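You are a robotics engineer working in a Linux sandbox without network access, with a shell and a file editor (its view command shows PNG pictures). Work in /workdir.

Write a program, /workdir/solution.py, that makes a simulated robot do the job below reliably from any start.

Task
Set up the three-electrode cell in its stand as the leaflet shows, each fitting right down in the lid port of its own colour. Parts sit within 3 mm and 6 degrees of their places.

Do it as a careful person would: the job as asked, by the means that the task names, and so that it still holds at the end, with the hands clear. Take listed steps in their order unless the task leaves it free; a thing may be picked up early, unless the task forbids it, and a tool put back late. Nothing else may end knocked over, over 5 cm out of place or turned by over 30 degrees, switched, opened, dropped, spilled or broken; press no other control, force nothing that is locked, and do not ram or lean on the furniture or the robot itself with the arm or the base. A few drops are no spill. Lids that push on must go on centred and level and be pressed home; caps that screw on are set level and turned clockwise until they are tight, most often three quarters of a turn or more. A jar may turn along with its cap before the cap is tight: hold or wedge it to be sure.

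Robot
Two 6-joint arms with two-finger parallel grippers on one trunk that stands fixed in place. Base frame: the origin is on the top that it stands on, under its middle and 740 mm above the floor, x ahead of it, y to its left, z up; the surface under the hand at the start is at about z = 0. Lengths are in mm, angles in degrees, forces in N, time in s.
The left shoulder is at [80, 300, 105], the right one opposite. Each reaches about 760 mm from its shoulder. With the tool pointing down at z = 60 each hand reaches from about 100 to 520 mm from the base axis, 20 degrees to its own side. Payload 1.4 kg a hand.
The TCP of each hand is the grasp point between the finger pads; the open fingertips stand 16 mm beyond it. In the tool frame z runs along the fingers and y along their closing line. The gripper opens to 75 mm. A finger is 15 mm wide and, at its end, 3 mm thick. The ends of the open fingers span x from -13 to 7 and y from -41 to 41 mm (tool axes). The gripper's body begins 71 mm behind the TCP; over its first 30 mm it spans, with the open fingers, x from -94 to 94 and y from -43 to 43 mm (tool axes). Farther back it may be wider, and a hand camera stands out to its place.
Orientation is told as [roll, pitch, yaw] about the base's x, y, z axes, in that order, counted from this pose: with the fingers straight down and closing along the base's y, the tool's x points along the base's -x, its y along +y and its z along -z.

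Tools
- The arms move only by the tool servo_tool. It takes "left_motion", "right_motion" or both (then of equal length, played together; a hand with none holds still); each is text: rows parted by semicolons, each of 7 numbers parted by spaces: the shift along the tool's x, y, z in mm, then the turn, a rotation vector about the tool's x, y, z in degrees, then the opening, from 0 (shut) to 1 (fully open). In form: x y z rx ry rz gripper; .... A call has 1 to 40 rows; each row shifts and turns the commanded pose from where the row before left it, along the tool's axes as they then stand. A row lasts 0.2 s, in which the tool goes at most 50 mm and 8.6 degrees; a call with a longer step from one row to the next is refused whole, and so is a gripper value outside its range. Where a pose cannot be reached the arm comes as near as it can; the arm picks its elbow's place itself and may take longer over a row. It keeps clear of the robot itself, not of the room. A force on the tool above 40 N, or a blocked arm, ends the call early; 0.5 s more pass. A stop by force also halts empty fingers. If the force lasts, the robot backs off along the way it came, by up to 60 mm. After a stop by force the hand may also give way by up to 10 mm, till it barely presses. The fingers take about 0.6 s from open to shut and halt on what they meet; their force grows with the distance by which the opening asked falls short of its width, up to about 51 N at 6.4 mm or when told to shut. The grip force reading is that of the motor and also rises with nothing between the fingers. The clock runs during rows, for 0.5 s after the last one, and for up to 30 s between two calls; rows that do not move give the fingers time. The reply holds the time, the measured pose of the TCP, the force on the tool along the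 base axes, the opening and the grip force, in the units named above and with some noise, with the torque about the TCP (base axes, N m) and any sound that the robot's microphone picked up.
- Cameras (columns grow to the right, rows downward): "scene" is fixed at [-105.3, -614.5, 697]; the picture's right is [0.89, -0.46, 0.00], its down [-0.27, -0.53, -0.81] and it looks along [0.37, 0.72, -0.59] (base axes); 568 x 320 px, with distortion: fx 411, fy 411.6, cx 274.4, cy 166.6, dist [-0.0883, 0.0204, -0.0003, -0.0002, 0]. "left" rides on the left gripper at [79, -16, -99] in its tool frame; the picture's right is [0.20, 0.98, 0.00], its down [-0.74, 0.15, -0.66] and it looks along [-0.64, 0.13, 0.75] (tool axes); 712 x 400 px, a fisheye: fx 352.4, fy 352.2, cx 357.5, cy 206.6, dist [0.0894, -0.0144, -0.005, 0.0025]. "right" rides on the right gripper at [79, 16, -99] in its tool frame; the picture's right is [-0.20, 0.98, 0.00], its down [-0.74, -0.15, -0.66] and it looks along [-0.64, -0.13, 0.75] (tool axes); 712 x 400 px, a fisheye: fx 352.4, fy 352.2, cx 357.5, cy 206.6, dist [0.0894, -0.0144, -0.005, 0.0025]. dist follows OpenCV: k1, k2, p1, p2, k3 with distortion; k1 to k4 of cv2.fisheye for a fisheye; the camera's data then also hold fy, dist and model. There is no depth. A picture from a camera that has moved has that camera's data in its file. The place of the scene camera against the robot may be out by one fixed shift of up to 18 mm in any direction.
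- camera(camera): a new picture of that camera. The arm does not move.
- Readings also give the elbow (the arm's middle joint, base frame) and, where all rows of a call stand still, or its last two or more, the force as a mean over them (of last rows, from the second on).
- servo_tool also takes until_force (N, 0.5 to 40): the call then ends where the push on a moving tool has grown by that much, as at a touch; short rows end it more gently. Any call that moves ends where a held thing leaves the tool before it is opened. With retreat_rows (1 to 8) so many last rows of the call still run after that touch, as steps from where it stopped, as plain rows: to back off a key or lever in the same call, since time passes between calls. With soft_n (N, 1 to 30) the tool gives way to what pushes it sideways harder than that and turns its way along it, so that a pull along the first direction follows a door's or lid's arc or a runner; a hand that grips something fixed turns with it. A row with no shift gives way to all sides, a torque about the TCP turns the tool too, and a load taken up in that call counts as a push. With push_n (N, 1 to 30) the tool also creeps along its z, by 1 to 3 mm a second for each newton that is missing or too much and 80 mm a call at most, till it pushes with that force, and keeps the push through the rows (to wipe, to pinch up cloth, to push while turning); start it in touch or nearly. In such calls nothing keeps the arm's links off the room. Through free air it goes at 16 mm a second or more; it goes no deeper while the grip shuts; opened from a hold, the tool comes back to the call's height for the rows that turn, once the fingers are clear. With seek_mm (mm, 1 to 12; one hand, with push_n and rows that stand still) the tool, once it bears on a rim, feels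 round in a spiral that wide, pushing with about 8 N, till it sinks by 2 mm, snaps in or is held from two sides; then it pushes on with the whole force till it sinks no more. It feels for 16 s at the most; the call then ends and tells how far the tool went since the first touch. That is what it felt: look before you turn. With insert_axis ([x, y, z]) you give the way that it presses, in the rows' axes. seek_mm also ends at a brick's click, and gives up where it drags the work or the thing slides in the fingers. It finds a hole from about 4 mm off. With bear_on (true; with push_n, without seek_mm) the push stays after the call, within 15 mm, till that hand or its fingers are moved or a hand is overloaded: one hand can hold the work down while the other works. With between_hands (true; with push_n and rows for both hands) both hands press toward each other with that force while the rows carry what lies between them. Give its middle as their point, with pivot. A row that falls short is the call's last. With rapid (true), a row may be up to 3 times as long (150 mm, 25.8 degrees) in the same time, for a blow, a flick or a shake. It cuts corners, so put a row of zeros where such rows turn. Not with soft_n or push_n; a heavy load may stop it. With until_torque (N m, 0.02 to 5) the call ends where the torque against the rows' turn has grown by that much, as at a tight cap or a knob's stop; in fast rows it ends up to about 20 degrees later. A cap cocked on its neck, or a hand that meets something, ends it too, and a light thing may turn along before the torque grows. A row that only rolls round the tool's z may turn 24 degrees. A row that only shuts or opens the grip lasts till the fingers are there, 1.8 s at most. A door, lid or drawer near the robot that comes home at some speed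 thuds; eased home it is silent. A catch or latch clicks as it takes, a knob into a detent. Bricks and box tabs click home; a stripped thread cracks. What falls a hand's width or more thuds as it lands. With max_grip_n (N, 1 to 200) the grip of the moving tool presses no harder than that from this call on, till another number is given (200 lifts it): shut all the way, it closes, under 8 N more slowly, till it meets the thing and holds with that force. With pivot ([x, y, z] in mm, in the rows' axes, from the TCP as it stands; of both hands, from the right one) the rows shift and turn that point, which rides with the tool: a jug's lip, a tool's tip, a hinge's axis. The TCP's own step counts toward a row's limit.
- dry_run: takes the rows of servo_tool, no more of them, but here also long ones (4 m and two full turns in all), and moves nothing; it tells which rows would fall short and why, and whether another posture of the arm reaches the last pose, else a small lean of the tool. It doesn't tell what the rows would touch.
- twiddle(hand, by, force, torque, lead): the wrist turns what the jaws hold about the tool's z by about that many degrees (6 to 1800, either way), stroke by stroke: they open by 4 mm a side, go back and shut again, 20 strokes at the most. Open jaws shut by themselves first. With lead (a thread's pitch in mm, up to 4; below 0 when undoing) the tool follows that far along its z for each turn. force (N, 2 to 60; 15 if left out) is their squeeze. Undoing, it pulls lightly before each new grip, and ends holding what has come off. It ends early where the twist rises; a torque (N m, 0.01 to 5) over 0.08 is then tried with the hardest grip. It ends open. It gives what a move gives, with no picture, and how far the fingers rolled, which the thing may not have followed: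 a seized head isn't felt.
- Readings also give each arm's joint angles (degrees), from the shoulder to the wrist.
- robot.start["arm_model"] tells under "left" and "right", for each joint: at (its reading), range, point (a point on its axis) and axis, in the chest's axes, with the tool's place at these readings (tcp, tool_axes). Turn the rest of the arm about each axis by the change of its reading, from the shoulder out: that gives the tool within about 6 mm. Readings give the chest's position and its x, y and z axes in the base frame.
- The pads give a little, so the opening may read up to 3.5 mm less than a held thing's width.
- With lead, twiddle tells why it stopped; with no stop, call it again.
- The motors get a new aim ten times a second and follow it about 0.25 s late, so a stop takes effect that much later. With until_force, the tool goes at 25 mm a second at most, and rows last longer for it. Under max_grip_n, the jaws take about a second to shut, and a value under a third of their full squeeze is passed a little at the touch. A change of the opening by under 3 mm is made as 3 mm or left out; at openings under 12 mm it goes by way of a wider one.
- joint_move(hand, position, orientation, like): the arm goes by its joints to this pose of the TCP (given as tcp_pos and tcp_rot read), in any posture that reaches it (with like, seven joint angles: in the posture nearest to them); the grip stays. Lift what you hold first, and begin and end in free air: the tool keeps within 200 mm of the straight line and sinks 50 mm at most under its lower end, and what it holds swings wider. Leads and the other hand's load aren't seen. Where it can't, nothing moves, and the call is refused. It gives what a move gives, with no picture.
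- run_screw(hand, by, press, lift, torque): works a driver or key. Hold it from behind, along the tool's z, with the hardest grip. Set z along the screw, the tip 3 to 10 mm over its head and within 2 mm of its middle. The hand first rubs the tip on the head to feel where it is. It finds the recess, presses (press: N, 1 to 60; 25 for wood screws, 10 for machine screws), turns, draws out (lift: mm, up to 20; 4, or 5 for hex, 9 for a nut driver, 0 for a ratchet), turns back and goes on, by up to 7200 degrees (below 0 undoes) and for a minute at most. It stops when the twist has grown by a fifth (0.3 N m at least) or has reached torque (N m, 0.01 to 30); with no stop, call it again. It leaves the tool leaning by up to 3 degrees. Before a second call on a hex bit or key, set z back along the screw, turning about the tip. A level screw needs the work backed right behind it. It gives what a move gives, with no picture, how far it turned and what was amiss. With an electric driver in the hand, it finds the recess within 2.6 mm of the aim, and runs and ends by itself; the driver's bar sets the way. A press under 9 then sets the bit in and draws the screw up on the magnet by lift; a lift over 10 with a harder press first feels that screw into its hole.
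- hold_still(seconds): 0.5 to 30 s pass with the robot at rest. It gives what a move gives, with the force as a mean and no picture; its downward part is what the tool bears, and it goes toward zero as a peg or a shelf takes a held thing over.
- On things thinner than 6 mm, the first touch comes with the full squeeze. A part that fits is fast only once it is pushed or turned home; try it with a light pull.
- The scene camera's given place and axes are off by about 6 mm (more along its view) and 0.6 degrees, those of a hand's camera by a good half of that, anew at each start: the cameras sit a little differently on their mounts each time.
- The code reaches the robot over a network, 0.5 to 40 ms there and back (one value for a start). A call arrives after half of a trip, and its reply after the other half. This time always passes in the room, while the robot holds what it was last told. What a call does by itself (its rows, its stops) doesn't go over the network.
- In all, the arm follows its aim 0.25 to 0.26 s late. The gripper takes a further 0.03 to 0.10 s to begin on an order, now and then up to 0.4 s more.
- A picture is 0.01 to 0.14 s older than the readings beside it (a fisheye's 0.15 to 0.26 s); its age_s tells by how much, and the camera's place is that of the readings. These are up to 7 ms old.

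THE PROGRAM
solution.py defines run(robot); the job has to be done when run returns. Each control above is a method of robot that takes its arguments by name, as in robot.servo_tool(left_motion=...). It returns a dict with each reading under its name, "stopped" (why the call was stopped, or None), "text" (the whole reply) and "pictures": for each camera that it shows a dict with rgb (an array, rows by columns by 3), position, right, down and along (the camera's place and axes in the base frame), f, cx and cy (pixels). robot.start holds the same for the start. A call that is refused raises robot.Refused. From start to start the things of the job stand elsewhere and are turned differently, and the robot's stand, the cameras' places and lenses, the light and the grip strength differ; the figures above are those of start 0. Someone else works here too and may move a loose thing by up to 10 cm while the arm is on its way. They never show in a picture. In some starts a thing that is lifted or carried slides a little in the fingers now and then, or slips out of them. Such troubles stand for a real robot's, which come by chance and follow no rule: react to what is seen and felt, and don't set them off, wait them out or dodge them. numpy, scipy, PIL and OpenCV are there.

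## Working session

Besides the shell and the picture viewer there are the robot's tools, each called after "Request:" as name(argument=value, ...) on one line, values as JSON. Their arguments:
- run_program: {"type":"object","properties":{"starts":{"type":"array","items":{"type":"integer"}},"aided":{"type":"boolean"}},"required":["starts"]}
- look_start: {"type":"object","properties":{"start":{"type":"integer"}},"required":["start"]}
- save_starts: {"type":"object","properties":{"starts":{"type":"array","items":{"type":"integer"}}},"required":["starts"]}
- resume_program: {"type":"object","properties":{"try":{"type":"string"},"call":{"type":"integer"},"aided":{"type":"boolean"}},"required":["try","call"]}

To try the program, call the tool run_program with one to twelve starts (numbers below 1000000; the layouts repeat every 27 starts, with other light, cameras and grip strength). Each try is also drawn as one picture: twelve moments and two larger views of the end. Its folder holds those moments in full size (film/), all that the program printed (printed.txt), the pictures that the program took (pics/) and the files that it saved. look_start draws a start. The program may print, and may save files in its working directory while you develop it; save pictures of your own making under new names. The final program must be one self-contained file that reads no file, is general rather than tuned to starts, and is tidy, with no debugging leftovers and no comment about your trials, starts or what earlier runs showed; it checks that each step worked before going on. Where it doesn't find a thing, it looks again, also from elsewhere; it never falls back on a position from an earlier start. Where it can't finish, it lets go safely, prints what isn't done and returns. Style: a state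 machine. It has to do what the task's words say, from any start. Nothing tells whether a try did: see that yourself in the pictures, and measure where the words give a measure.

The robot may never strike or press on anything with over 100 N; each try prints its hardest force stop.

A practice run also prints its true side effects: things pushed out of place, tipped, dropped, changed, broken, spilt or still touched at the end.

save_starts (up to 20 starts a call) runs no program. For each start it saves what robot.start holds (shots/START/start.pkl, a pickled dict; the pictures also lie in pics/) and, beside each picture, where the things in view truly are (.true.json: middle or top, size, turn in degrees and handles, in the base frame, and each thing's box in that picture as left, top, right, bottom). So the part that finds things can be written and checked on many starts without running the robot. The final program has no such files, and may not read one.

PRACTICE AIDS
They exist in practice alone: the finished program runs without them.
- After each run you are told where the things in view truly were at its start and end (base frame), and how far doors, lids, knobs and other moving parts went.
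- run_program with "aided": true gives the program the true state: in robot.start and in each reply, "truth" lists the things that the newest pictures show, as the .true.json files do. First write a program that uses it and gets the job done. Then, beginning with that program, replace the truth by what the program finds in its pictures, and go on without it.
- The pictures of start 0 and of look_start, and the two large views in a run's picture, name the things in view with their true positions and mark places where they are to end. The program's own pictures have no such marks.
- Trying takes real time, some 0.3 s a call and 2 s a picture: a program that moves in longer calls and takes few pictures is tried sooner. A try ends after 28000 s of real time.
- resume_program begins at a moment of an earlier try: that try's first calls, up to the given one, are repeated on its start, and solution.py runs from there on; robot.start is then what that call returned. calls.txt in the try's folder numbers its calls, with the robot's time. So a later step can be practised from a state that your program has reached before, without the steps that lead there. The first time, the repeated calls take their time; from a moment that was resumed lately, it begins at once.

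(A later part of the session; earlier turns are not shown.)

```bash
cd /workdir; cat src/10_geometry.py src/20_arm.py src/30_room.py
```

```text
from contextlib import suppress
from functools import cached_property

import numpy as np
import cv2
from scipy.spatial.transform import Rotation

RAD = np.pi / 180
UNITS = np.array([1, 1, 1, RAD, RAD, RAD])
UP = np.array([0, 0, 1.0])
RNG = np.random.default_rng(0)


class Trouble(Exception):
    """A step did not work out; the state machine decides what comes next."""


# ---------------------------------------------------------------- geometry

def shift(p):
    p = np.asarray(p, float)
    M = np.zeros(p.shape[:-1] + (4, 4)) + np.eye(4)
    M[..., :3, 3] = p
    return M


def turn(axis, angle):
    angle = np.asarray(angle, float)
    M = np.zeros(angle.shape + (4, 4)) + np.eye(4)
    i, j = (axis + 1) % 3, (axis + 2) % 3
    M[..., i, i] = M[..., j, j] = np.cos(angle)
    M[..., j, i] = np.sin(angle)
    M[..., i, j] = -M[..., j, i]
    return M


def inv(M):
    return np.linalg.inv(M)


def apply(M, X):
    """Carries points (n, 3) by one pose or by a stack of poses."""
    return np.asarray(X, float) @ np.swapaxes(M[..., :3, :3], -1, -2) + M[..., None, :3, 3]


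def small(d):
    """The pose made of a shift d[:3] and a rotation vector d[3:]."""
    d = np.asarray(d, float)
    M = shift(d[..., :3])
    M[..., :3, :3] = Rotation.from_rotvec(d[..., 3:].reshape(-1, 3)).as_matrix().reshape(d.shape[:-1] + (3, 3))
    return M


def unsmall(M):
    w = Rotation.from_matrix(M[..., :3, :3].reshape(-1, 3, 3)).as_rotvec()
    return np.concatenate([M[..., :3, 3], w.reshape(M.shape[:-2] + (3,))], -1)


def spread_about(M, sigma):
    """The covariance of a small pose that has the deviations sigma (mm, degrees) in the axes of the frame M."""
    H = unsmall(M @ small(1e-4 * np.diag(sigma * UNITS)) @ inv(M)) / 1e-4
    return H.T @ H


def norm(X):
    return np.linalg.norm(X, axis=-1)


def unit(X):
    return X / (norm(X)[..., None] + 1e-12)


def wrap(angle, period=2 * np.pi):
    return (angle + period / 2) % period - period / 2


def upright(x, y, z, yaw):
    return shift(np.stack(np.broadcast_arrays(x, y, z), -1)) @ turn(2, yaw)


def yaw_of(M):
    return np.arctan2(M[..., 1, 0], M[..., 0, 0])


def lean_of(M):
    return np.arccos(np.clip(M[..., 2, 2], -1, 1))


def lying(M):
    return lean_of(M) > 45 * RAD


def hand_pose(p, yaw, tilt):
    """The tool at p with level jaws, its fingers raised from straight down by tilt towards yaw."""
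    return shift(p) @ turn(2, yaw) @ turn(1, np.pi - np.asarray(tilt))


def between(A, B, n):
    """n poses along the straight line from A to B, both ends included."""
    return A @ small(np.linspace(0, 1, n)[:, None] * unsmall(inv(A) @ B))


# ---------------------------------------------------------------- the arms

LINKS = np.array([[0, 0, 0], [20, 0, 105], [0, 0, 264], [-60, 0, 245], [0, 0, 74], [0, 0, 0.]])
AXES = (2, 1, 1, 1, 0, 2)
TOOL = np.array([44.1, 0, 166.3])
USED = [0, 1, 3, 4, 5, 6]
OPEN = 75.0
RUN_UP = 18
WRIST_LAG = 0.09
DRAG_PER_LOAD = np.array([0, 0.4, 0, 0.7, 1.5, 0])
LINK_BALLS = {
    0: [(0, 0, 35, 48), (20, 0, 105, 50)],
    1: [(0, 0, z, 40) for z in (60, 110, 160, 210)] + [(0, 0, 264, 46)],
    2: [(-60, 0, z, 38) for z in (40, 90, 140, 190, 245)],
    3: [(-35, 0, 35, 36), (-60, 0, 74, 42)],
}
# Cuts through a finger: z, near x, far x, thickness.
FINGER = np.array([[16, 6.7, -5.5, 2.8], [8, 7.2, -11.6, 3.9], [0, 7.6, -17.8, 5], [-10, 8, -25.4, 7.5],
                   [-22, 9, -35, 13], [-38, 10, -50, 20], [-58, 12, -75, 28]])
MASSES = ((1, (0, 0, 130), 1.2), (2, (-50, 0, 130), 1.0), (3, (-40, 0, 60), 0.45), (5, (0, 0, 70), 0.9))

# What sets the true arm apart from its readings: the base's pose, the joints' zeros, their play and their give under
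# load, the camera's seat, and a rest in the joints and at the tool that changes as the arm moves.
BASE, ZERO, PLAY, GIVE, SEAT, REST = (slice(k, k + 6) for k in range(0, 36, 6))
STRAY = slice(36, 39)
ERROR_UNITS = np.r_[UNITS, [RAD] * 18, UNITS, [RAD] * 6, 1, 1, 1]
ERROR_MEAN = ERROR_UNITS * np.r_[0, 0, 0, 0, -0.9, 0, [0] * 6, 0, 0.3, 0, 0.25, 0.2, 0, 0, 0.04, 0.06, 0.3, 0.4, 0, [0] * 15]
ERROR_SIGMA = ERROR_UNITS * np.r_[20, 20, 12, 0.5, 0.6, 0.3, 1.2, 0.8, 1.2, 3.5, 3, 3, 0, 0.15, 0.1, 0.15, 0.15, 0.2,
                                  0, 0.05, 0.1, 0.4, 0.4, 0.4, 1.8, 1.8, 4.2, 0.35, 0.35, 0.35,
                                  0.1, 0.1, 0.12, 0.2, 0.2, 0.2, 0.6, 0.6, 0.6]


class Arm:
    """One arm: its kinematics, its shape, and moves that make up for the friction of its joints."""

    def __init__(self, robot, side):
        self.robot, self.side, self.other = robot, side, None
        model = robot.start["arm_model"][side]
        self.mirror = model["axis"][0][2]
        self.base = np.array(model["point"][0]) * [1, 1, 0]
        ends = (np.array(model["range"])[USED].T - [0, 0, 0, 0, 90, 0]) * RAD
        ends[:, [0, 4, 5]] *= self.mirror
        self.ends = np.sort(ends, 0)
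        self.low = np.maximum(self.ends[0], np.array([-115, -50, 32, -180, -180, -180]) * RAD)
        self.high = np.minimum(self.ends[1], np.array([115, 180, 180, 180, 180, 180]) * RAD)
        self.read(robot.start)
        self.mount = inv(self.tcp) @ camera_pose(robot.start["pictures"][side])
        self.error = ERROR_MEAN.copy()
        self.aim = self.tcp
        self.opening = self.width / OPEN
        self.sag = np.zeros(6)
        self.drag = np.array([0.45, 0.32, 0.85, 0.52, 0.55, 0.65]) * RAD
        self.doubt = np.tile(np.diag([0.5, 0.2]) ** 2, (6, 1, 1))

    def read(self, reply):
        self.reply = reply
        self.tcp = shift(reply[self.side + "_tcp_pos"])
        rotation = Rotation.from_euler("xyz", reply[self.side + "_tcp_rot"], degrees=True)
        self.tcp[:3, :3] = rotation.as_matrix() * [-1, 1, -1]
        joints = (np.array(reply[self.side + "_joint angles"])[USED] - [0, 0, 0, 0, 90, 0]) * RAD
        joints[[0, 4, 5]] *= self.mirror
        solved = self.ik(self.tcp)
        self.q = solved if np.abs(solved - joints).max() < RAD else joints
        self.width = reply[self.side + "_gripper_width"]
        self.force = np.array(reply[self.side + "_contact_force"])

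    def frames(self, q):
        """The frames of the six links and of the tool, as the readings have them."""
        M, out = shift(self.base), []
        for j in range(6):
            M = M @ shift(LINKS[j]) @ turn(AXES[j], q[..., j])
            out.append(M)
        return out + [M @ shift(TOOL)]

    def fk(self, q):
        return self.frames(q)[-1]

    def load(self, q):
        """The torque of the arm's weight on each joint, in N m."""
        frames, load = self.frames(q), np.zeros(q.shape)
        for link, centre, mass in MASSES:
            at = apply(frames[link], [centre])[..., 0, :]
            for j in range(1, link + 1):
                lever, axis = at - frames[j][..., :3, 3], frames[j][..., :3, AXES[j]]
                load[..., j] += 0.00981 * mass * (lever[..., 0] * axis[..., 1] - lever[..., 1] * axis[..., 0])
        return load

    def true_frames(self, q, error=None):
        """Where the links and the tool really are at the readings q."""
        error = self.error if error is None else error
        load = self.load(q)
        bent = q + error[..., ZERO] + error[..., REST] + error[..., PLAY] * np.tanh(load / 0.1) + error[..., GIVE] * load
        seat = shift(self.base + error[..., STRAY]) @ small(error[..., BASE]) @ shift(-self.base)
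        return [seat @ M for M in self.frames(bent)]

    def hand(self, q=None):
        return self.true_frames(self.q if q is None else q)[-1]

    def lens_seat(self, error=None):
        return self.mount @ small((self.error if error is None else error)[..., SEAT])

    def solve(self, T):
        """The readings at which the tool really is at T."""
        aim = T
        for _ in range(4):
            q = self.ik(aim)
            aim = aim @ inv(self.hand(np.nan_to_num(q))) @ T
        return np.where(np.isnan(q), q, self.ik(aim))

    def ik(self, T):
        """Joint angles with the elbow up; NaN where the pose is out of reach."""
        R = T[..., :3, :3]
        wrist = T[..., :3, 3] - R @ TOOL - self.base
        pan = np.arctan2(wrist[..., 1], wrist[..., 0])
        R = turn(2, -pan)[..., :3, :3] @ R
        pitch = np.arctan2(R[..., 0, 2], R[..., 2, 2]) % (2 * np.pi)
        u = norm(wrist[..., :2]) - LINKS[1, 0] - LINKS[4, 2] * np.sin(pitch)
        v = wrist[..., 2] - LINKS[1, 2] - LINKS[4, 2] * np.cos(pitch)
        a, b = norm(LINKS[2:4])
        with np.errstate(invalid="ignore"):
            bend = np.arccos((u * u + v * v - a * a - b * b) / (2 * a * b))
        shoulder = np.arctan2(u, v) - np.arctan2(b * np.sin(bend), a + b * np.cos(bend))
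        elbow = bend - np.arctan2(LINKS[3, 0], LINKS[3, 2])
        return np.stack([pan, shoulder, elbow, pitch - shoulder - elbow, -np.arcsin(np.clip(R[..., 1, 2], -1, 1)),
                         np.arctan2(R[..., 1, 0], R[..., 1, 1])], -1)

    def spare(self, q):
        """How far the joints are from their ends, in degrees, and the wrist from coming over the base."""
        pitch = np.cumsum(q[..., 1:4], -1)
        radius = LINKS[1, 0] + np.sin(pitch) @ LINKS[2:5, 2] + np.cos(pitch) @ LINKS[2:5, 0]
        spare = np.minimum(np.minimum(q - self.low, self.high - q).min(-1) / RAD, (radius - 70) / 3)
        return np.nan_to_num(spare, nan=-99)

    def hand_balls(self, width):
        """The gripper as balls (x, y, z, radius) in the tool frame."""
        balls = [(-44, 0, z, 35) for z in (-170, -140, -110)]
        balls += [(x, y, -80, 21) for x in (-72, -44, -16) for y in (-28, 0, 28)]
        eye = self.mount[:3, 3]
        balls += [(*(eye + k * ([-15, 0, -125] - eye)), r) for k, r in ((0, 19), (0.3, 12), (0.55, 12), (0.8, 12))]
        for z, near, far, thick in FINGER:
            r = thick / 2
            for x in np.linspace(near - r, far + r, 2 if z > 10 else 3):
                balls += [(x, side * (width / 2 + r), min(z, 16 - r), r) for side in (-1, 1)]
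        return np.array(balls, float)

    def balls(self, frames, in_hand):
        """The links and the balls that ride with the tool, in the base frame: centres and radii."""
        groups = [(frames[j], np.array(b, float)) for j, b in LINK_BALLS.items()] + [(frames[-1], in_hand)]
        return (np.concatenate([apply(M, b[:, :3]) for M, b in groups], -2),
                np.concatenate([b[:, 3] for _, b in groups]))

    def hides(self, q, points, eyes, with_hand=True):
        """Which points the arm at the readings q hides from their eyes."""
        frames = self.true_frames(q)
        balls = self.hand_balls(self.width)
        centres, radii = self.balls(frames, balls[(balls[:, 3] > 8) & with_hand])
        way, to = (points - eyes)[:, None], centres - eyes[:, None]
        t = np.clip((way * to).sum(-1) / (way * way).sum(-1), 0, 1)
        hidden = (norm(t[..., None] * way - to) < radii).any(1)
        x, y, z = apply(inv(frames[-1]), points[:, None] - unit(way) * np.arange(1, 110, 2)[:, None]).T
        near, far, thick = (np.interp(-z, -FINGER[:, 0], FINGER[:, k]) for k in (1, 2, 3))
        inside = (z < 17) & (z > -75) & (x < near + 1) & (x > far - 1) & (np.abs(np.abs(y) - (self.width + thick) / 2 - 1) < thick / 2 + 0.5)
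        return hidden | inside.any(0) & with_hand

    def play(self, poses, **options):
        """Sends commanded poses, one to a row, or to several where the step is too long for one."""
        poses = np.concatenate([self.aim[None], poses])
        steps = unsmall(inv(poses[:-1]) @ poses[1:]) / UNITS
        pieces = np.maximum(norm(steps[:, :3]) // 48, norm(steps[:, 3:]) // 8.4).astype(int)
        poses = np.concatenate([between(a, b, n + 2)[1:] for a, b, n in zip(poses, poses[1:], pieces)])
        for first in range(0, len(poses), 40):
            chunk = np.concatenate([self.aim[None], poses[first:first + 40]])
            steps = unsmall(inv(chunk[:-1]) @ chunk[1:]) / UNITS
            rows = "; ".join(" ".join("%.4f" % v for v in (*step, self.opening)) for step in steps)
            reply = self.robot.servo_tool(**{self.side + "_motion": rows}, **options)
            self.read(reply)
            if norm(reply[self.other.side + "_tcp_pos"] - self.other.tcp[:3, 3]) > 0.8:
                self.other.read(reply)
            self.aim = chunk[-1]
            if reply["stopped"] or "out of reach" in reply["text"]:
                self.aim = self.fk(self.q + self.sag)
                self.doubt[:, 0, 0] += 0.5
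                raise Trouble("the %s arm stopped short (%s)" % (self.side, reply["stopped"] or "out of reach"))

    def paced(self, path, speed, dwell=0):
        """Rows along a dense line of joint angles, easing in and out and dwelling so many rows at each; speed is in mm/s."""
        poses = self.fk(path)
        steps = unsmall(inv(poses[:-1]) @ poses[1:])
        rows = np.maximum(norm(steps[:, :3]) / (0.2 * speed), norm(steps[:, 3:]) / (min(7.5, 0.1 * speed) * RAD))
        along = np.r_[0, np.cumsum(rows + dwell + 1e-9)]
        count = int(np.ceil(along[-1]))
        pace = np.r_[0.35, 0.7, np.ones(count - 2), 0.7, 0.35] if count > 2 else np.ones(count)
        return np.transpose([np.interp(np.cumsum(pace) / pace.sum() * along[-1], along, joint) for joint in path.T])

    def follow(self, path, speed, free=True):
        """Runs along a dense line of joint angles and rests at its end. Each joint is led by its friction, and the
        slow wrist by its lag. A move that ends in free air teaches what the friction is."""
        start, goal = self.q, path[-1]
        path = np.vstack([start, path])
        edge, lead = start.copy(), np.zeros_like(path)
        for k in range(1, len(path)):
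            moved = np.abs(path[k] - edge) > 0.06 * RAD
            lead[k] = np.where(moved, np.sign(path[k] - edge), lead[k - 1])
            edge = np.where(moved, path[k], edge)
        if speed < 50:
            lead = np.where(lead != 0, lead, lead[np.argmax(lead != 0, 0), np.arange(6)])
        lead *= 1 + DRAG_PER_LOAD * np.abs(self.load(path))
        push = path + lead * self.drag
        if speed < 50:
            rows = [push[0], self.paced(push, speed)]
        else:
            ways = unit(np.diff(path, axis=0))
            rows = [self.paced(push, speed, 1.5 * norm(np.diff(ways, axis=0, prepend=ways[:1])))]
        rows = np.vstack(rows + [push[-1]] * 3 + [goal])
        rows[:-1, 3:] += WRIST_LAG / 0.2 * np.diff(rows[:, 3:], axis=0)
        self.play(self.fk(np.clip(rows + self.sag, self.ends[0] + 0.3 * RAD, self.ends[1] - 0.3 * RAD)))
        if free:
            self.learn(goal - self.q, lead[-1], np.abs(goal - start).max() / RAD)

    def learn(self, miss, way, travel):
        """Updates each joint's sag and friction from what it missed its goal by."""
        for j in np.flatnonzero(way):
            self.doubt[j] += np.diag([0.055 ** 2 + min(0.007 * travel, 0.2) ** 2, 0.01 ** 2])
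            h = np.array([1, way[j]])
            gain = self.doubt[j] @ h / (h @ self.doubt[j] @ h + 0.3 ** 2)
            self.doubt[j] -= np.outer(gain, h @ self.doubt[j])
            change = gain * np.clip(miss[j], -1.5 * RAD, 1.5 * RAD)
            self.sag[j] += change[0]
            self.drag[j] = np.clip(self.drag[j] + change[1], 0.05 * RAD, 2 * RAD)

    def slide(self, T, speed, free=True):
        """Takes the tool along a straight line to the true pose T."""
        here = self.hand()
        step = unsmall(inv(here) @ T) / UNITS
        path = self.solve(between(here, T, int(max(norm(step[:3]) / 3, norm(step[3:]))) + 2)[1:])
        if self.spare(path).min() < min(self.spare(self.q), 0) - 2:
            raise Trouble("the %s arm cannot reach there" % self.side)
        self.follow(path, speed, free)

    def stroke(self, T, point, axis, beyond=0):
        """Backs off against axis and runs in again, so that a point on the tool comes to rest where the tool at T has it,
        or passes there and goes on beyond. Joints start with a jerk, so each one either gets a run-up or is left alone."""
        line = self.solve(shift(np.r_[-RUN_UP, np.linspace(0, beyond, 6)][:, None] * axis) @ T)
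        if self.spare(line).min() < -2:
            raise Trouble("the %s arm cannot reach there" % self.side)
        goal, run = line[1].copy(), line[1] - line[0]
        tip = self.hand(goal + np.vstack([np.zeros(6), 1e-4 * np.eye(6)])) @ shift(point)
        J = (unsmall(inv(tip[0]) @ tip[1:]) * [1, 1, 1, 25, 25, 25]).T / 1e-4
        idle = np.abs(run) < 0.25 * RAD
        for still in (idle, idle & (np.arange(6) > 3), idle & False):
            change = np.where(still, self.q - goal, 0)
            change[~still] = np.linalg.lstsq(J[:, ~still], -J @ change, rcond=1e-3)[0]
            if norm(J @ change) < 0.35:
                break
        goal += change
        run = np.where(still, 0, np.where(idle, 1, np.sign(run)) * np.maximum(np.abs(run), RAD))
        path = goal - np.linspace(1, 0, 9)[1:, None] * run
        if beyond:
            path = np.vstack([path, goal + np.where(idle, 0, line[2:] - line[1])])
        self.follow(np.linspace(self.q, goal - run, 6)[1:], 60)
        self.follow(path, 25, free=not beyond)

    def grip(self, width, force=200):
        """Sets the jaws and waits for them."""
        self.opening = width / OPEN
        self.play(np.array([self.aim] * (8 if width == 0 else 4)), max_grip_n=force)


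def camera_pose(picture):
    u, _, vt = np.linalg.svd(np.array([picture["right"], picture["down"], picture["along"]], float).T)
    M = shift(picture["position"])
    M[:3, :3] = u @ vt
    return M


# ---------------------------------------------------------------- keeping clear

POLE = np.array([[0, 0, 35, 58]] + [[-0.15 * z, 0, z, 52] for z in range(90, 560, 50)], float)


CLUTTER = 150


def block_gaps(blocks, points):
    """The distance of points from the nearest block (x, y, yaw, half length, half width, rounding, top)."""
    gap = np.full(points.shape[:-1], 999.0)
    for x, y, yaw, a, b, r, top in blocks:
        u, v = points[..., 0] - x, points[..., 1] - y
        c, s = np.cos(yaw), np.sin(yaw)
        side = np.hypot(np.maximum(np.abs(u * c + v * s) - a, 0), np.maximum(np.abs(v * c - u * s) - b, 0)) - r
        above = points[..., 2] - top
        gap = np.minimum(gap, np.where((side > 0) & (above > 0), np.hypot(side, above), np.maximum(side, above)))
    return gap


class Room:
    """What one arm must keep clear of: the table, blocks on it, the camera pole and the other arm's balls.

    Outside the open areas, which are given as blocks too, it also stays above whatever else may stand on the table.
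    If there is a floor, the blocks that a part stands on, the fingertips may come close to it and to the table.
    """

    def __init__(self, arm, blocks, others, in_hand, areas, floor=None):
        self.arm, self.blocks, self.in_hand, self.areas, self.floor = arm, blocks, in_hand, areas, floor
        self.others = np.vstack([POLE, others])

    def clearance(self, q):
        """The least gap around the arm for each row of joint angles."""
        if len(q) > 1000:
            return np.concatenate([self.clearance(q[k:k + 1000]) for k in range(0, len(q), 1000)])
        valid = self.arm.spare(q) > -1
        centres, radii = self.arm.balls(self.arm.true_frames(q[valid]), self.in_hand)
        foot, upper = len(LINK_BALLS[0]), len(LINK_BALLS[0]) + len(LINK_BALLS[1])
        hand = len(radii) - len(self.in_hand)
        ground = np.minimum(block_gaps(self.floor or [], centres[:, foot:]), centres[:, foot:, 2])
        leeway = 0 if self.floor is None else np.where(radii[foot:] < np.minimum(ground, 4), 10, 0)
        near = np.minimum(block_gaps(self.blocks, centres[:, foot:]), ground + leeway) - radii[foot:]
        low = np.maximum(centres[:, upper:, 2] - CLUTTER, -block_gaps(self.areas, centres[:, upper:])) - radii[upper:]
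        apart = distances(centres[:, foot:], self.others[:, :3]) - radii[foot:, None] - self.others[:, 3]
        own = distances(centres[:, hand:], centres[:, :upper]) - radii[hand:, None] - radii[:upper]
        gap = np.full(len(q), -99.0)
        gap[valid] = np.min([near.min(1), low.min(1) + 10, apart.min((1, 2)) - 18, own.min((1, 2)) - 7], 0)
        return gap

    def apart(self, q):
        """The least gap between the arm and the other arm."""
        centres, radii = self.arm.balls(self.arm.true_frames(q), self.in_hand)
        return (distances(centres, self.others[len(POLE):, :3]) - radii[:, None] - self.others[len(POLE):, 3]).min((1, 2))

    def passable(self, a, b, margin):
        """Which of the straight lines in joint space from a to b are free."""
        a, b = np.broadcast_arrays(a, b)
        free = np.ones(len(a), bool)
        steps = int(np.abs(b - a).max(initial=0) / (2 * RAD)) + 2
        for part in (np.array([0.5]), np.linspace(0.1, 0.9, 6), np.linspace(0, 1, steps)):
            k = np.flatnonzero(free)
            if len(k):
                q = a[k, None] + part[:, None] * (b[k] - a[k])[:, None]
                free[k] = self.clearance(q.reshape(-1, 6)).reshape(len(k), -1).min(1) > margin
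        return free

    def route(self, start, goal, level=None):
        """A dense free line of joint angles. With level, a tool pose, the tool keeps that pose's lean on the way."""
        margin = min(20, self.clearance(np.array([start, goal])).min() - 1.5)
        corners = [start, goal] if self.passable(start[None], goal[None], margin)[0] else None
        for reach in (1, 0.5, 1.6, 0.5):
            corners = corners or self.detour(start, goal, margin, level, reach)
            margin = min(margin, max(0.7 * margin, 4))
        if not corners:
            raise Trouble("no free way for the %s arm" % self.arm.side)
        return np.concatenate([np.linspace(a, b, int(np.abs(b - a).max() / RAD) + 2)[1:] for a, b in zip(corners, corners[1:])])

    def detour(self, start, goal, margin, level, reach):
        """The corners of a free way over one or two stops, or None. They lie around its ends or stray by about reach."""
        arm, n = self.arm, 600
        ends = np.array([start, goal])
        if level is None:
            stops = ends[RNG.integers(0, 2, n)] + RNG.normal(0, 1, (n, 6)) * RNG.uniform(5, 35, (n, 1)) * reach * RAD
        else:
            T = arm.fk(start + RNG.choice([0, 0, 0.3, 0.5, 0.7, 1, 1], (n, 1)) * (goal - start))
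            places = T[:, :3, 3] + RNG.normal(UP / 3, [1, 1, 0.6], (n, 3)) * RNG.uniform(10, 90, (n, 1)) * reach
            stops = arm.ik(shift(places) @ turn(2, yaw_of(T) - yaw_of(level) + RNG.normal(0, 0.15, n)) @ shift(-level[:3, 3]) @ level)
        offsets = np.vstack([np.outer(np.arange(15, 150, 15), UP), circle(45 * reach, 0, 24)])
        near = arm.ik(shift(offsets)[:, None] @ arm.fk(ends)).reshape(-1, 6)
        stops = np.vstack([near, stops[np.argsort(effort(stops - start) + effort(stops - goal))]])
        stops = stops[arm.spare(stops) > 1]
        stops = stops[self.clearance(stops) > margin][:160]
        leave, arrive = stops[self.passable(start[None], stops, margin)], stops[self.passable(stops, goal[None], margin)]
        a, b = np.repeat(leave, len(arrive), 0), np.tile(arrive, (len(leave), 1))
        order = np.argsort(effort(a - start) + effort(a - b) + effort(b - goal))
        for batch in order[:100], order[100::len(order) // 500 + 1]:
            free = batch[self.passable(a[batch], b[batch], margin)]
            if len(free):
                return [start, a[free[0]], b[free[0]], goal]
        return None


def distances(A, B):
    square = (A * A).sum(-1)[..., :, None] + (B * B).sum(-1)[..., None, :] - 2 * A @ np.swapaxes(B, -1, -2)
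    return np.sqrt(np.maximum(square, 0))


def effort(change):
    return norm(change * [1, 1, 1, 0.6, 0.5, 0.3])
```

```bash
cd /workdir; cat src/40_view.py src/45_shapes.py src/55_model.py
```

```text
# ---------------------------------------------------------------- pictures

class Lens:
    """The fisheye of a hand camera, and the part of its picture that the own gripper hides."""

    def __init__(self, picture, arm):
        self.f = np.array([picture["f"], picture.get("fy", picture["f"])])
        self.c = np.array([picture["cx"], picture["cy"]])
        self.k = np.array(picture["dist"])
        self.size = np.array(picture["rgb"].shape[1::-1])
        self.hidden = self.gripper_mask(arm.lens_seat(), arm.width)

    def pixel(self, X):
        r = np.hypot(X[..., 0], X[..., 1]) + 1e-9
        t = np.minimum(np.arctan2(r, X[..., 2]), 1.5)
        t2, k = t * t, self.k
        return X[..., :2] * (t * (1 + t2 * (k[0] + t2 * (k[1] + t2 * (k[2] + t2 * k[3])))) / r)[..., None] * self.f + self.c

    def ray(self, uv):
        m = (np.asarray(uv, float) - self.c) / self.f
        d = t = norm(m)[..., None] + 1e-12
        for _ in range(12):
            t2, k = t * t, self.k
            t = d / (1 + t2 * (k[0] + t2 * (k[1] + t2 * (k[2] + t2 * k[3]))))
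        return np.concatenate([m / d * np.sin(t), np.cos(t)], -1)

    def holds(self, uv, border=3):
        return ((uv > border) & (uv < self.size - 1 - border)).all(-1)

    def gripper_mask(self, mount, width):
        mask = np.zeros(self.size[::-1], np.uint8)
        parts = [[(x, side * (width / 2 + y), z) for z, near, far, thick in FINGER[k:k + 2] for x in (near, far) for y in (0, thick)]
                 for side in (-1, 1) for k in range(len(FINGER) - 1)]
        parts += [[(x, y, z) for x, z in ((-80, -58), (12, -58), (12, -90)) for y in (y0, y0 + 20)] for y0 in range(-70, 70, 20)]
        for part in parts:
            cv2.fillConvexPoly(mask, cv2.convexHull(self.pixel(apply(inv(mount), part)).astype(np.int32)), 1)
        return cv2.dilate(mask, np.ones((7, 7), np.uint8)) > 0

    def usable(self, uv):
        ok = self.holds(uv)
        k = np.clip(np.rint(uv).astype(int), 0, self.size - 1)
        return ok & ~self.hidden[k[..., 1], k[..., 0]]

    def shows(self, eye, points, border, reach):
        """Which points a camera at eye has well inside its picture and within reach."""
        X = apply(inv(eye), points)
        uv = self.pixel(X)
        return self.usable(uv) & self.holds(uv, border) & (norm(X) < reach)


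TABLE = np.array([95, 118, 138], np.float32)


class View:
    """A hand camera's picture, its colours set right by the table's."""

    def __init__(self, picture, arm, fingers=False):
        self.lens, self.arm = Lens(picture, arm), arm
        rgb = np.asarray(picture["rgb"], np.float32)
        self.rgb = rgb * TABLE / self.table_colour(rgb, arm.hand() @ arm.lens_seat())
        self.lens.hidden &= not fingers
        self.image = cv2.GaussianBlur(138 * (self.rgb / 138) ** 1.5, (0, 0), 0.6)
        self.slopes = {}

    def table_colour(self, rgb, eye):
        """The commonest bluish colour among the pixels that look onto the table."""
        uv = np.mgrid[4:self.lens.size[0]:8, 4:self.lens.size[1]:8].reshape(2, -1).T
        rays = self.lens.ray(uv) @ eye[:3, :3].T
        foot = eye[:3, 3] - rays * (eye[2, 3] / np.minimum(rays[:, 2:], -1e-3))
        on = (foot[:, 0] > 0) & (foot[:, 0] < 650) & (np.abs(foot[:, 1]) < 700) & ~self.lens.hidden[uv[:, 1], uv[:, 0]]
        colours = rgb[uv[on, 1], uv[on, 0]] + 1
        blue = np.log(colours[:, 2] / colours[:, 0])
        colours = colours[(colours[:, 1] > 35) & (blue < 0.8)]
        if len(colours) < 100:
            return TABLE
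        blue = np.log(colours[:, 2] / colours[:, 0])
        return np.median(colours[blue > np.percentile(blue, 85) - 0.1], 0)

    def slope(self, blur):
        """The colour gradients, along columns and rows, of the picture blurred by so many pixels."""
        if blur not in self.slopes:
            soft = cv2.GaussianBlur(self.rgb, (0, 0), blur)
            slopes = np.stack([cv2.Sobel(soft, cv2.CV_32F, 1 - k, k, scale=blur * 2.5 / 8) for k in (0, 1)], 2)
            slopes[self.lens.hidden] = 0
            slopes[[0, -1]] = slopes[:, [0, -1]] = 0
            self.slopes[blur] = slopes
        return self.slopes[blur]

    @cached_property
    def likeness(self):
        """For each look, how much each pixel has of it, from 0 to 255."""
        def ramp(v, none, full):
            return np.clip((v - none) / (full - none), 0, 1)

        r, g, b = np.log((cv2.GaussianBlur(self.rgb, (0, 0), 0.7) + 4) / (TABLE + 4)).transpose(2, 0, 1)
        bright = (r + g + b) / 3
        maps = {RED: ramp(r - g, 0.4, 0.75), GREEN: ramp(np.minimum(g - b, g - r + 0.15), 0.16, 0.32),
                BLUE: ramp(np.minimum(b - g, b - r - 0.05), 0.06, 0.22), YELLOW: ramp(np.minimum(g - b, r - b - 0.2), 0.25, 0.5),
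                DARK: ramp(bright, 0.05, -0.25) * ramp(b - r, 0, -0.1),
                BARE: ramp(g - b, 0.06, 0.025) * ramp(b - r, -0.2, -0.1) * ramp(b - g, 0.16, 0.08) * ramp(bright, -0.9, -0.6)}
        plain = 1 - np.max([maps[look] for look in (RED, GREEN, BLUE, YELLOW)], 0)
        maps[LIGHT] = plain * ramp(bright, 0.1, 0.35) * ramp(b - r, -0.03, -0.13)
        maps[METAL] = plain * ramp(b - r, -0.08, -0.18) * ramp(bright, -0.5, -0.2)
        maps[GLASS] = plain * ramp(g - b, 0.015, 0.06) * ramp(bright, -0.3, -0.1) * ramp(bright, 0.5, 0.3) * ramp(b - r, -0.32, -0.22)
        return {look: np.uint8(255 * share) for look, share in maps.items()}


# ---------------------------------------------------------------- what the things look like

# How an edge shows: the mix of red, green and blue that is greater on its inner side. LINE is a thin light line, and
# ROD a shaft of any colour that has like edges on both sides. BARE and METAL are looks of areas only.
LIGHT, DARK, RED, GREEN, BLUE, YELLOW, GLASS, LINE, ROD, BARE, METAL = range(11)
MIX = np.array([[0.33, 0.4, 0.27], [-0.33, -0.4, -0.27], [0.6, -0.5, -0.3], [-0.6, 0.7, -0.5], [-0.7, -0.2, 0.6],
                [0.45, 0.3, -0.75], [0.9, 0.9, -0.8], [0.6, 0.8, 0.5], [0, 0, 0]], np.float32)
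ROD_RADIUS, BEVEL = 2.95, 0.2


class Shape:
    """A thing as edge samples to fit, solids that hide them, stances to find it in, and blocks (middle along y,
    half length, half width, rounding, top) to keep clear of."""

    def __init__(self):
        self.samples, self.sides, self.tubes, self.boxes, self.stances, self.blocks = [], [], [], [], [], []

    def stands(self, spots, yaws=range(0, 360, 8), poses=(np.eye(4),)):
        """A way to rest on the table: groups of spots of one look, to be tried at the yaws, and the poses that the
        thing may have among them."""
        self.stances.append((spots, yaws, poses))

    def lies(self, look, length, r, lean):
        """Lying on its side, either way round; so much of its length has the look."""
        along = np.linspace(-0.4, 0.4, 5) * length
        spots = [(look, [(x, y, r) for x in along for y in (-0.4 * r, 0.4 * r)]),
                 (BARE, [(x, y, r) for x in along for y in (-1.4 * r - 5, 1.4 * r + 5)])]
        self.stands(spots, range(0, 180, 8), upright(0, 0, r, [0, np.pi]) @ turn(1, lean * RAD) @ shift([0, 0, -length / 2]))

    def add(self, points, along, out, faces, look, outline):
        """An outline shows where just one of its two faces does, any other edge where both do."""
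        n = len(points)
        self.samples.append(np.hstack([np.broadcast_to(v, (n, 3)) for v in (points, along, out, *faces)]
                                      + [np.tile([look, outline], (n, 1))]))

    def ring(self, centre, r, look, n, wall=0, cap=1, outline=False, inward=False):
        """A level circle between a cap that faces up or down and a wall that faces out, in or (0) is not there."""
        a = (np.arange(n) + 0.3) * 2 * np.pi / n
        out = np.c_[np.cos(a), np.sin(a), 0 * a]
        side = wall * out if wall else cap * UP
        self.add(centre + r * out, np.cross(UP, out), side + cap * UP if outline else -out if inward else out,
                 (side, side if look == LINE else cap * UP), look, outline)

    def cylinder(self, r, low, high, look, step, rims=(-1, 1), solid=True):
        n = int(np.clip(2 * np.pi * r / step, 10, 72))
        for cap in rims:
            self.ring([0, 0, high - BEVEL if cap > 0 else low + BEVEL], r - BEVEL, look, n, 1, cap, True)
        self.sides += [(r, z, look) for z in np.linspace(low + 1.5, high - 1.5, int((high - low) / step + 0.01))]
        if solid:
            self.tubes.append((r, 0, low, high, look))

    def box(self, low, high, look, step):
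        low, high = np.array(low, float), np.array(high, float)
        self.boxes.append((low, high))
        for i in range(3):
            e, f, g = np.roll(np.eye(3), -i, 0)
            t = np.linspace(low[i] + 3, high[i] - 3, int((high[i] - low[i]) / step + 0.01))
            for a, b in ((-1, -1), (-1, 1), (1, -1), (1, 1)):
                at = (low + high) / 2 * (1 - e) + (high - low) / 2 * (a * f + b * g)
                if i < 2:
                    self.add(at + t[:, None] * e, e, a * f + b * g, (a * f, b * g), look, True)

    def edges(self, eye):
        """All samples as (point, tangent, outward, look), and which of them show from eye."""
        E = np.vstack(self.samples)
        sight = unit(eye - E[:, :3])
        one, two = (E[:, 9:12] * sight).sum(1), (E[:, 12:15] * sight).sum(1)
        shows = np.where(E[:, 16] > 0, (one * two < 0) & (np.minimum(abs(one), abs(two)) > 0.03), (one > 0.1) & (two > 0.1))
        E = E[:, np.r_[:9, 15]]
        if self.sides:
            r, z, look = np.array(self.sides * 2).T
            a = np.arctan2(eye[1], eye[0]) + np.repeat([1, -1], len(self.sides)) * np.arccos(np.minimum(r / (norm(eye[:2]) + 1e-6), 1))
            out = np.c_[np.cos(a), np.sin(a), 0 * a]
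            E = np.vstack([E, np.c_[r[:, None] * out + z[:, None] * UP, 0 * out + UP, out, look]])
            shows = np.r_[shows, norm(eye[:2]) > r + 2]
        shows &= ~self.hides(E[:, :3], eye, -0.6, range(GLASS))
        coloured = (E[:, 9] >= RED) & (E[:, 9] <= YELLOW)
        shows &= ~(coloured & self.hides(E[:, :3], E[:, :3] + 30 * unit(E[:, :3] - eye), -0.6, range(RED, GLASS)))
        return E, shows

    def hides(self, points, eye, grow, looks=range(BARE)):
        """Which points lie behind the solids of these looks, grown by so many mm, when seen from eye."""
        d = eye - points + 1e-9
        hidden = np.zeros(len(points), bool)
        for r, bore, low, high, look in self.tubes:
            if look in looks:
                t = np.sort([(low - grow - points[:, 2]) / d[:, 2], (high + grow - points[:, 2]) / d[:, 2]], 0)
                t0, t1 = np.maximum(t[0], 0), np.minimum(t[1], 1)
                nearest = np.clip(-(points[:, :2] * d[:, :2]).sum(1) / (d[:, :2] ** 2).sum(1), t0, t1)
                off = [norm(points[:, :2] + k[:, None] * d[:, :2]) for k in (nearest, t0, t1)]
                hidden |= (t1 > t0) & (off[0] < r + grow) & (np.maximum(off[1], off[2]) > bore - grow * (bore > 0))
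        for low, high in self.boxes if LIGHT in looks else []:
            t = np.sort([(low - grow - points) / d, (high + grow - points) / d], 0)
            hidden |= np.minimum(t[1].min(1), 1) > np.maximum(t[0].max(1), 0)
        return hidden


def circle(r, z, n, at=(0, 0)):
    a = (np.arange(n) + 0.5) * 2 * np.pi / n
    return np.c_[at[0] + r * np.cos(a), at[1] + r * np.sin(a), z + 0 * a]


def mirrored(points):
    return np.unique([(x * i, y * j, z) for x, y, z in points for i in (-1, 1) for j in (-1, 1)], axis=0)


# The fittings in the leaflet's order: their ports on the lid, slots along the rack, heights and lengths below the collar.
PORTS = dict(black=(0, -17.5), yellow=(0, 17.5), red=(-17.5, 0), blue=(17.5, 0), green=(0, 0))
SLOTS = dict(black=0, yellow=80, red=-80, blue=40, green=-40)
LOOKS = dict(black=DARK, yellow=YELLOW, red=RED, blue=BLUE, green=GREEN)
HEAD_TOP = dict(black=15, yellow=30, red=44, blue=58, green=72)
SHAFT = dict(black=17, yellow=62, red=62, blue=62, green=62)
RACK_TOP, LID_TOP = 78, 20


def stand_shape():
    s = Shape()
    s.ring([0, 0, 35], 36.83, LIGHT, 64, 1, 1, True)
    s.ring([0, 0, 33.4], 29, LIGHT, 64, -1, 1, True)
    s.ring([0, 0, 15.5], 36.83, LIGHT, 64, 1)
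    s.ring([0, 0, 15.5], 29, LIGHT, 64, -1, inward=True)
    for screw in mirrored([(58, 43, 15.75)]):
        s.ring(screw, 2.86, LIGHT, 8)
    s.box([-69.8, -54.8, 4.05], [69.8, 54.8, 14.33], DARK, 6)
    s.tubes += [(36.83, 29, 15.5, 33.4, LIGHT), (36.83, 30.6, 15.5, 35, LIGHT)]
    s.stands([(LIGHT, circle(33, 35, 14)), (DARK, mirrored([(64, 49, 15), (64, 20, 15), (45, 49, 15), (20, 50, 15)])),
              (BARE, mirrored([(80, 45, 5), (80, 15, 5), (60, 65, 5), (25, 65, 5)]))])
    s.blocks = [(0, 70, 55, 0, 16), (0, 0, 0, 37, 35)]
    return s


def lid_shape():
    s = Shape()
    s.cylinder(29.5, 9.4, LID_TOP, LIGHT, 3)
    s.tubes.append((25.5, 0, 0, 9.4, LIGHT))
    for name, at in PORTS.items():
        s.ring([*at, LID_TOP], 7.93, LOOKS[name], 20)
        s.ring([*at, LID_TOP], 4.46, LOOKS[name], 12, inward=True)
    s.stands([(LOOKS[name], circle(6, LID_TOP, 5, at)) for name, at in PORTS.items()]
             + [(LIGHT, circle(22, LID_TOP, 4)), (BARE, circle(42, 10, 8))])
    s.blocks = [(0, 0, 0, 29.5, LID_TOP)]
    return s


def cell_shape():
    s = Shape()
    s.cylinder(28.5, 0, 70, GLASS, 3, (-1,), False)
    s.tubes.append((27.5, 26, 1, 68, GLASS))
    s.ring([0, 0, 69.3], 28.3, GLASS, 56)
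    s.ring([0, 0, 69.3], 25.9, GLASS, 56, inward=True)
    s.ring([0, 0, 3.7], 25.25, GLASS, 48)
    for z in (29.2, 39.2, 49.2):
        s.ring([0, 0, z], 28.6, LINE, 56, 1)
    s.stands([(GLASS, circle(20, 4, 10)), (GLASS, circle(22, 40, 8)), (GLASS, circle(26, 69, 10)), (BARE, circle(35, 0, 16))], [0])
    s.lies(GLASS, 70, 28.5, 90)
    s.blocks = [(0, 0, 0, 28.5, 70)]
    return s


def rack_shape():
    s = Shape()
    s.boxes = np.array([[(-115, -35, 0), (115, 35, 8)], [(-105, -15, 62), (105, 15, RACK_TOP)],
                        [(-105, -15, 0), (-95, 15, 62)], [(95, -15, 0), (105, 15, 62)]], float)
    s.stands([(METAL, mirrored([(98, 8, RACK_TOP), (60, 8, RACK_TOP), (20, 8, RACK_TOP)])),
              (BARE, mirrored([(100, 50, 0), (40, 50, 0), (128, 20, 0)]))], range(0, 360, 3))
    s.blocks = [(0, 115, 35, 0, 8), (0, 105, 15, 0, RACK_TOP)]
    return s


def leaflet_shape():
    """Its origin is the middle of its lower edge; the sheet leans back along y."""
    s = Shape()
    s.stands([(LIGHT, [(x, 6, 10) for x in np.linspace(-160, 160, 9)]),
              (LIGHT, [(x, 0.55 * z, z) for x in (-200, -70, 70, 200) for z in (10, 60, 120, 180)]),
              (DARK, [(x, 0.55 * z, z) for x in (140, 193) for z in (35, 55, 75)]),
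              (BARE, [(x, -14, 0) for x in np.linspace(-200, 200, 11)]),
              (BARE, [(x, y, 0) for x in (-226, 226) for y in (-5, 5)])], range(-170, -10, 3))
    s.blocks = [(97 + 0.27 * z, 230, 97 - 0.27 * z, 5, z + 45) for z in range(0, 265, 45)]
    return s


def fitting_shape(name):
    """Its origin is under its collar, where it rests on the rack or the lid."""
    s, top, look = Shape(), HEAD_TOP[name], LOOKS[name]
    s.lies(look, top, 6, 88.5)
    if name == "black":
        s.cylinder(6, 0, top, DARK, 1.5)
        s.cylinder(3, -SHAFT[name], 0, DARK, 1.5, (-1,))
        s.stands([(DARK, [(0, 0, z) for z in (8, 20, 25, 30)]), (BARE, circle(15, 25, 8))], [0], [shift(SHAFT[name] * UP)])
        s.blocks = [(0, 0, 0, 6, top)]
        return s
    s.cylinder(5.2, 0, 3.5, look, 1.5, (-1,))
    s.cylinder(4, 3.5, top - 20, look, 2, ())
    s.cylinder(6, top - 20, top, look, 1.5)
    if name == "green":
        s.cylinder(ROD_RADIUS, -SHAFT[name], 0, DARK, 2, (-1,))
    else:
        s.cylinder(ROD_RADIUS, (16 if name == "red" else 2) - SHAFT[name], -2, ROD, 3, (), False)
    s.blocks = [(0, 0, 0, 6, top), (0, 0, 0, 2, top + 8)]
    return s


def fingers_shape(width):
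    s = Shape()
    for side in (-1, 1):
        corners = np.array([[-28.5, 0, -14], [-5.5, 0, 16], [6.7, 0, 16], [6.7, 2.8, 16], [7.6, 4.95, 0]])
        corners = (corners + [0, width / 2, 0]) * [1, side, 1]
        outward = [0, -side, 0], [0, -side, 0], [1, 0, 1], [0, side, 0]
        for a, b, n, out in zip(corners, corners[1:], (14, 6, 2, 10), outward):
            s.add(np.linspace(a, b, n + 2)[1:-1], unit(b - a), out, ([1, 0, -1],) * 2, DARK, False)
    return s


SHAPES = dict(stand=stand_shape(), lid=lid_shape(), rack=rack_shape(), **{name: fitting_shape(name) for name in list(PORTS)[::-1]},
              cell=cell_shape(), leaflet=leaflet_shape())


# ---------------------------------------------------------------- where everything is

class Thing:
    """A part of the job. Its pose is kept relative to its parent: the table (None), another thing or an arm."""

    def __init__(self, name, slot):
        self.name, self.shape, self.slot = name, SHAPES[name], slot
        self.parent, self.local = None, None
        self.lost, self.fell = True, False

    def root(self):
        """The thing at the bottom of the pile that this one belongs to."""
        return self.parent.root() if isinstance(self.parent, Thing) else self

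    def placed(self):
        return not self.lost and not self.root().lost


class Model:
    """A Kalman filter over the errors of both arms and the poses of all things."""

    def __init__(self, arms):
        n = len(ERROR_MEAN)
        self.arms = arms
        self.things = {name: Thing(name, slice(2 * n + 6 * k, 2 * n + 6 * k + 6)) for k, name in enumerate(SHAPES)}
        self.x = np.r_[ERROR_MEAN, ERROR_MEAN, np.zeros(6 * len(SHAPES))]
        self.P = np.diag(np.r_[ERROR_SIGMA, ERROR_SIGMA, np.zeros(6 * len(SHAPES))] ** 2)
        self.last = {arm: arm.q for arm in arms}
        for k, arm in enumerate(arms):
            arm.slot = slice(k * n, k * n + n)
            arm.error = self.x[arm.slot]
            self.update(lambda x: self.pose(arm, x), arm.tcp, np.diag([3.5 ** -2] * 3 + [0] * 3))

    def pose(self, node, x=None):
        x = self.x if x is None else x
        if node is None:
            return np.eye(4)
        if isinstance(node, Arm):
            return node.true_frames(node.q, x[..., node.slot])[-1]
        return self.pose(node.parent, x) @ node.local @ small(x[..., node.slot])

    def eye(self, arm, x=None):
        return self.pose(arm, x) @ arm.lens_seat(None if x is None else x[..., arm.slot])

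    def linearise(self, predict, M, x):
        d = unsmall(inv(M) @ predict(x + np.vstack([0 * x, 1e-5 * np.eye(len(x))])))
        return d[0], (d[1:] - d[0]).T / 1e-5

    def expect(self, predict):
        """A pose that follows from the state, and its covariance."""
        M = predict(self.x)
        H = self.linearise(predict, M, self.x)[1]
        return M, H @ self.P @ H.T

    def update(self, predict, M, information, pull=np.zeros(6)):
        """Takes in that the pose predict(state) was measured as M."""
        damp = np.linalg.inv(np.eye(6) + information * (0.08 * UNITS) ** 2)
        information, pull, x = damp @ information, damp @ pull, self.x
        for _ in range(3):
            d, H = self.linearise(predict, M, x)
            gain = self.P @ H.T @ np.linalg.inv(np.eye(6) + information @ H @ self.P @ H.T)
            x = self.x + gain @ (pull - information @ (d + H @ (self.x - x)))
        self.x[:] = x
        self.P -= gain @ information @ H @ self.P
        self.P = (self.P + self.P.T) / 2

    def age(self):
        """Lets the unexplained rest of each arm's error fade with the way that the arm has come."""
        for arm in self.arms:
            if self.last[arm] is not arm.q:
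                keep = np.exp(-(effort(arm.q - self.last[arm]) / RAD + 2) / 45)
                k = arm.slot.start + np.r_[REST, STRAY]
                self.x[k] *= keep
                self.P[k] *= keep
                self.P[:, k] *= keep
                self.P[k, k] += (1 - keep ** 2) * ERROR_SIGMA[np.r_[REST, STRAY]] ** 2
                self.last[arm] = arm.q

    def put(self, thing, parent, local, spread):
        """Forgets all about a thing's pose and starts from this one."""
        thing.parent, thing.local, thing.lost = parent, local, False
        self.x[thing.slot] = self.P[thing.slot] = self.P[:, thing.slot] = 0
        self.loosen(thing, spread)

    def loosen(self, thing, spread):
        self.P[thing.slot, thing.slot] += spread

    def slack(self, thing):
        """How far a thing may slide unnoticed on the table, in its seat or in the fingers."""
        if isinstance(thing.parent, Arm):
            return spread_about(inv(thing.local), np.array([2, 0.2, 3, 0.4, 5, 0.4])) + doubt(0, 0, 2, 0, 0, 2)
        if thing.parent is None:
            return resting(thing.local, NUDGED)
        return doubt(0.4, 0.4, 0.2, 1, 1, 4 * (thing.name == "lid"))

    def children(self, parent):
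        return [name for name, thing in self.things.items() if thing.parent is parent and not thing.lost]

    def blocks(self, things):
        """Blocks (x, y, yaw, half length, half width, rounding, top) around those things that stand somewhere."""
        blocks = []
        for thing in things:
            if thing.local is not None and thing.root().local is not None and thing.root().parent is None:
                M = self.pose(thing)
                for y, a, b, r, top in thing.shape.blocks:
                    x, y, z = apply(M, [(0, y, top)])[0]
                    blocks.append((x, y, yaw_of(M), a, b, r, z))
        return blocks

    def save(self):
        return self.x.copy(), self.P.copy(), [(t, t.parent, t.local, t.lost) for t in self.things.values()]

    def restore(self, saved):
        self.x[:], self.P[:] = saved[:2]
        for thing, *state in saved[2]:
            thing.parent, thing.local, thing.lost = state
```

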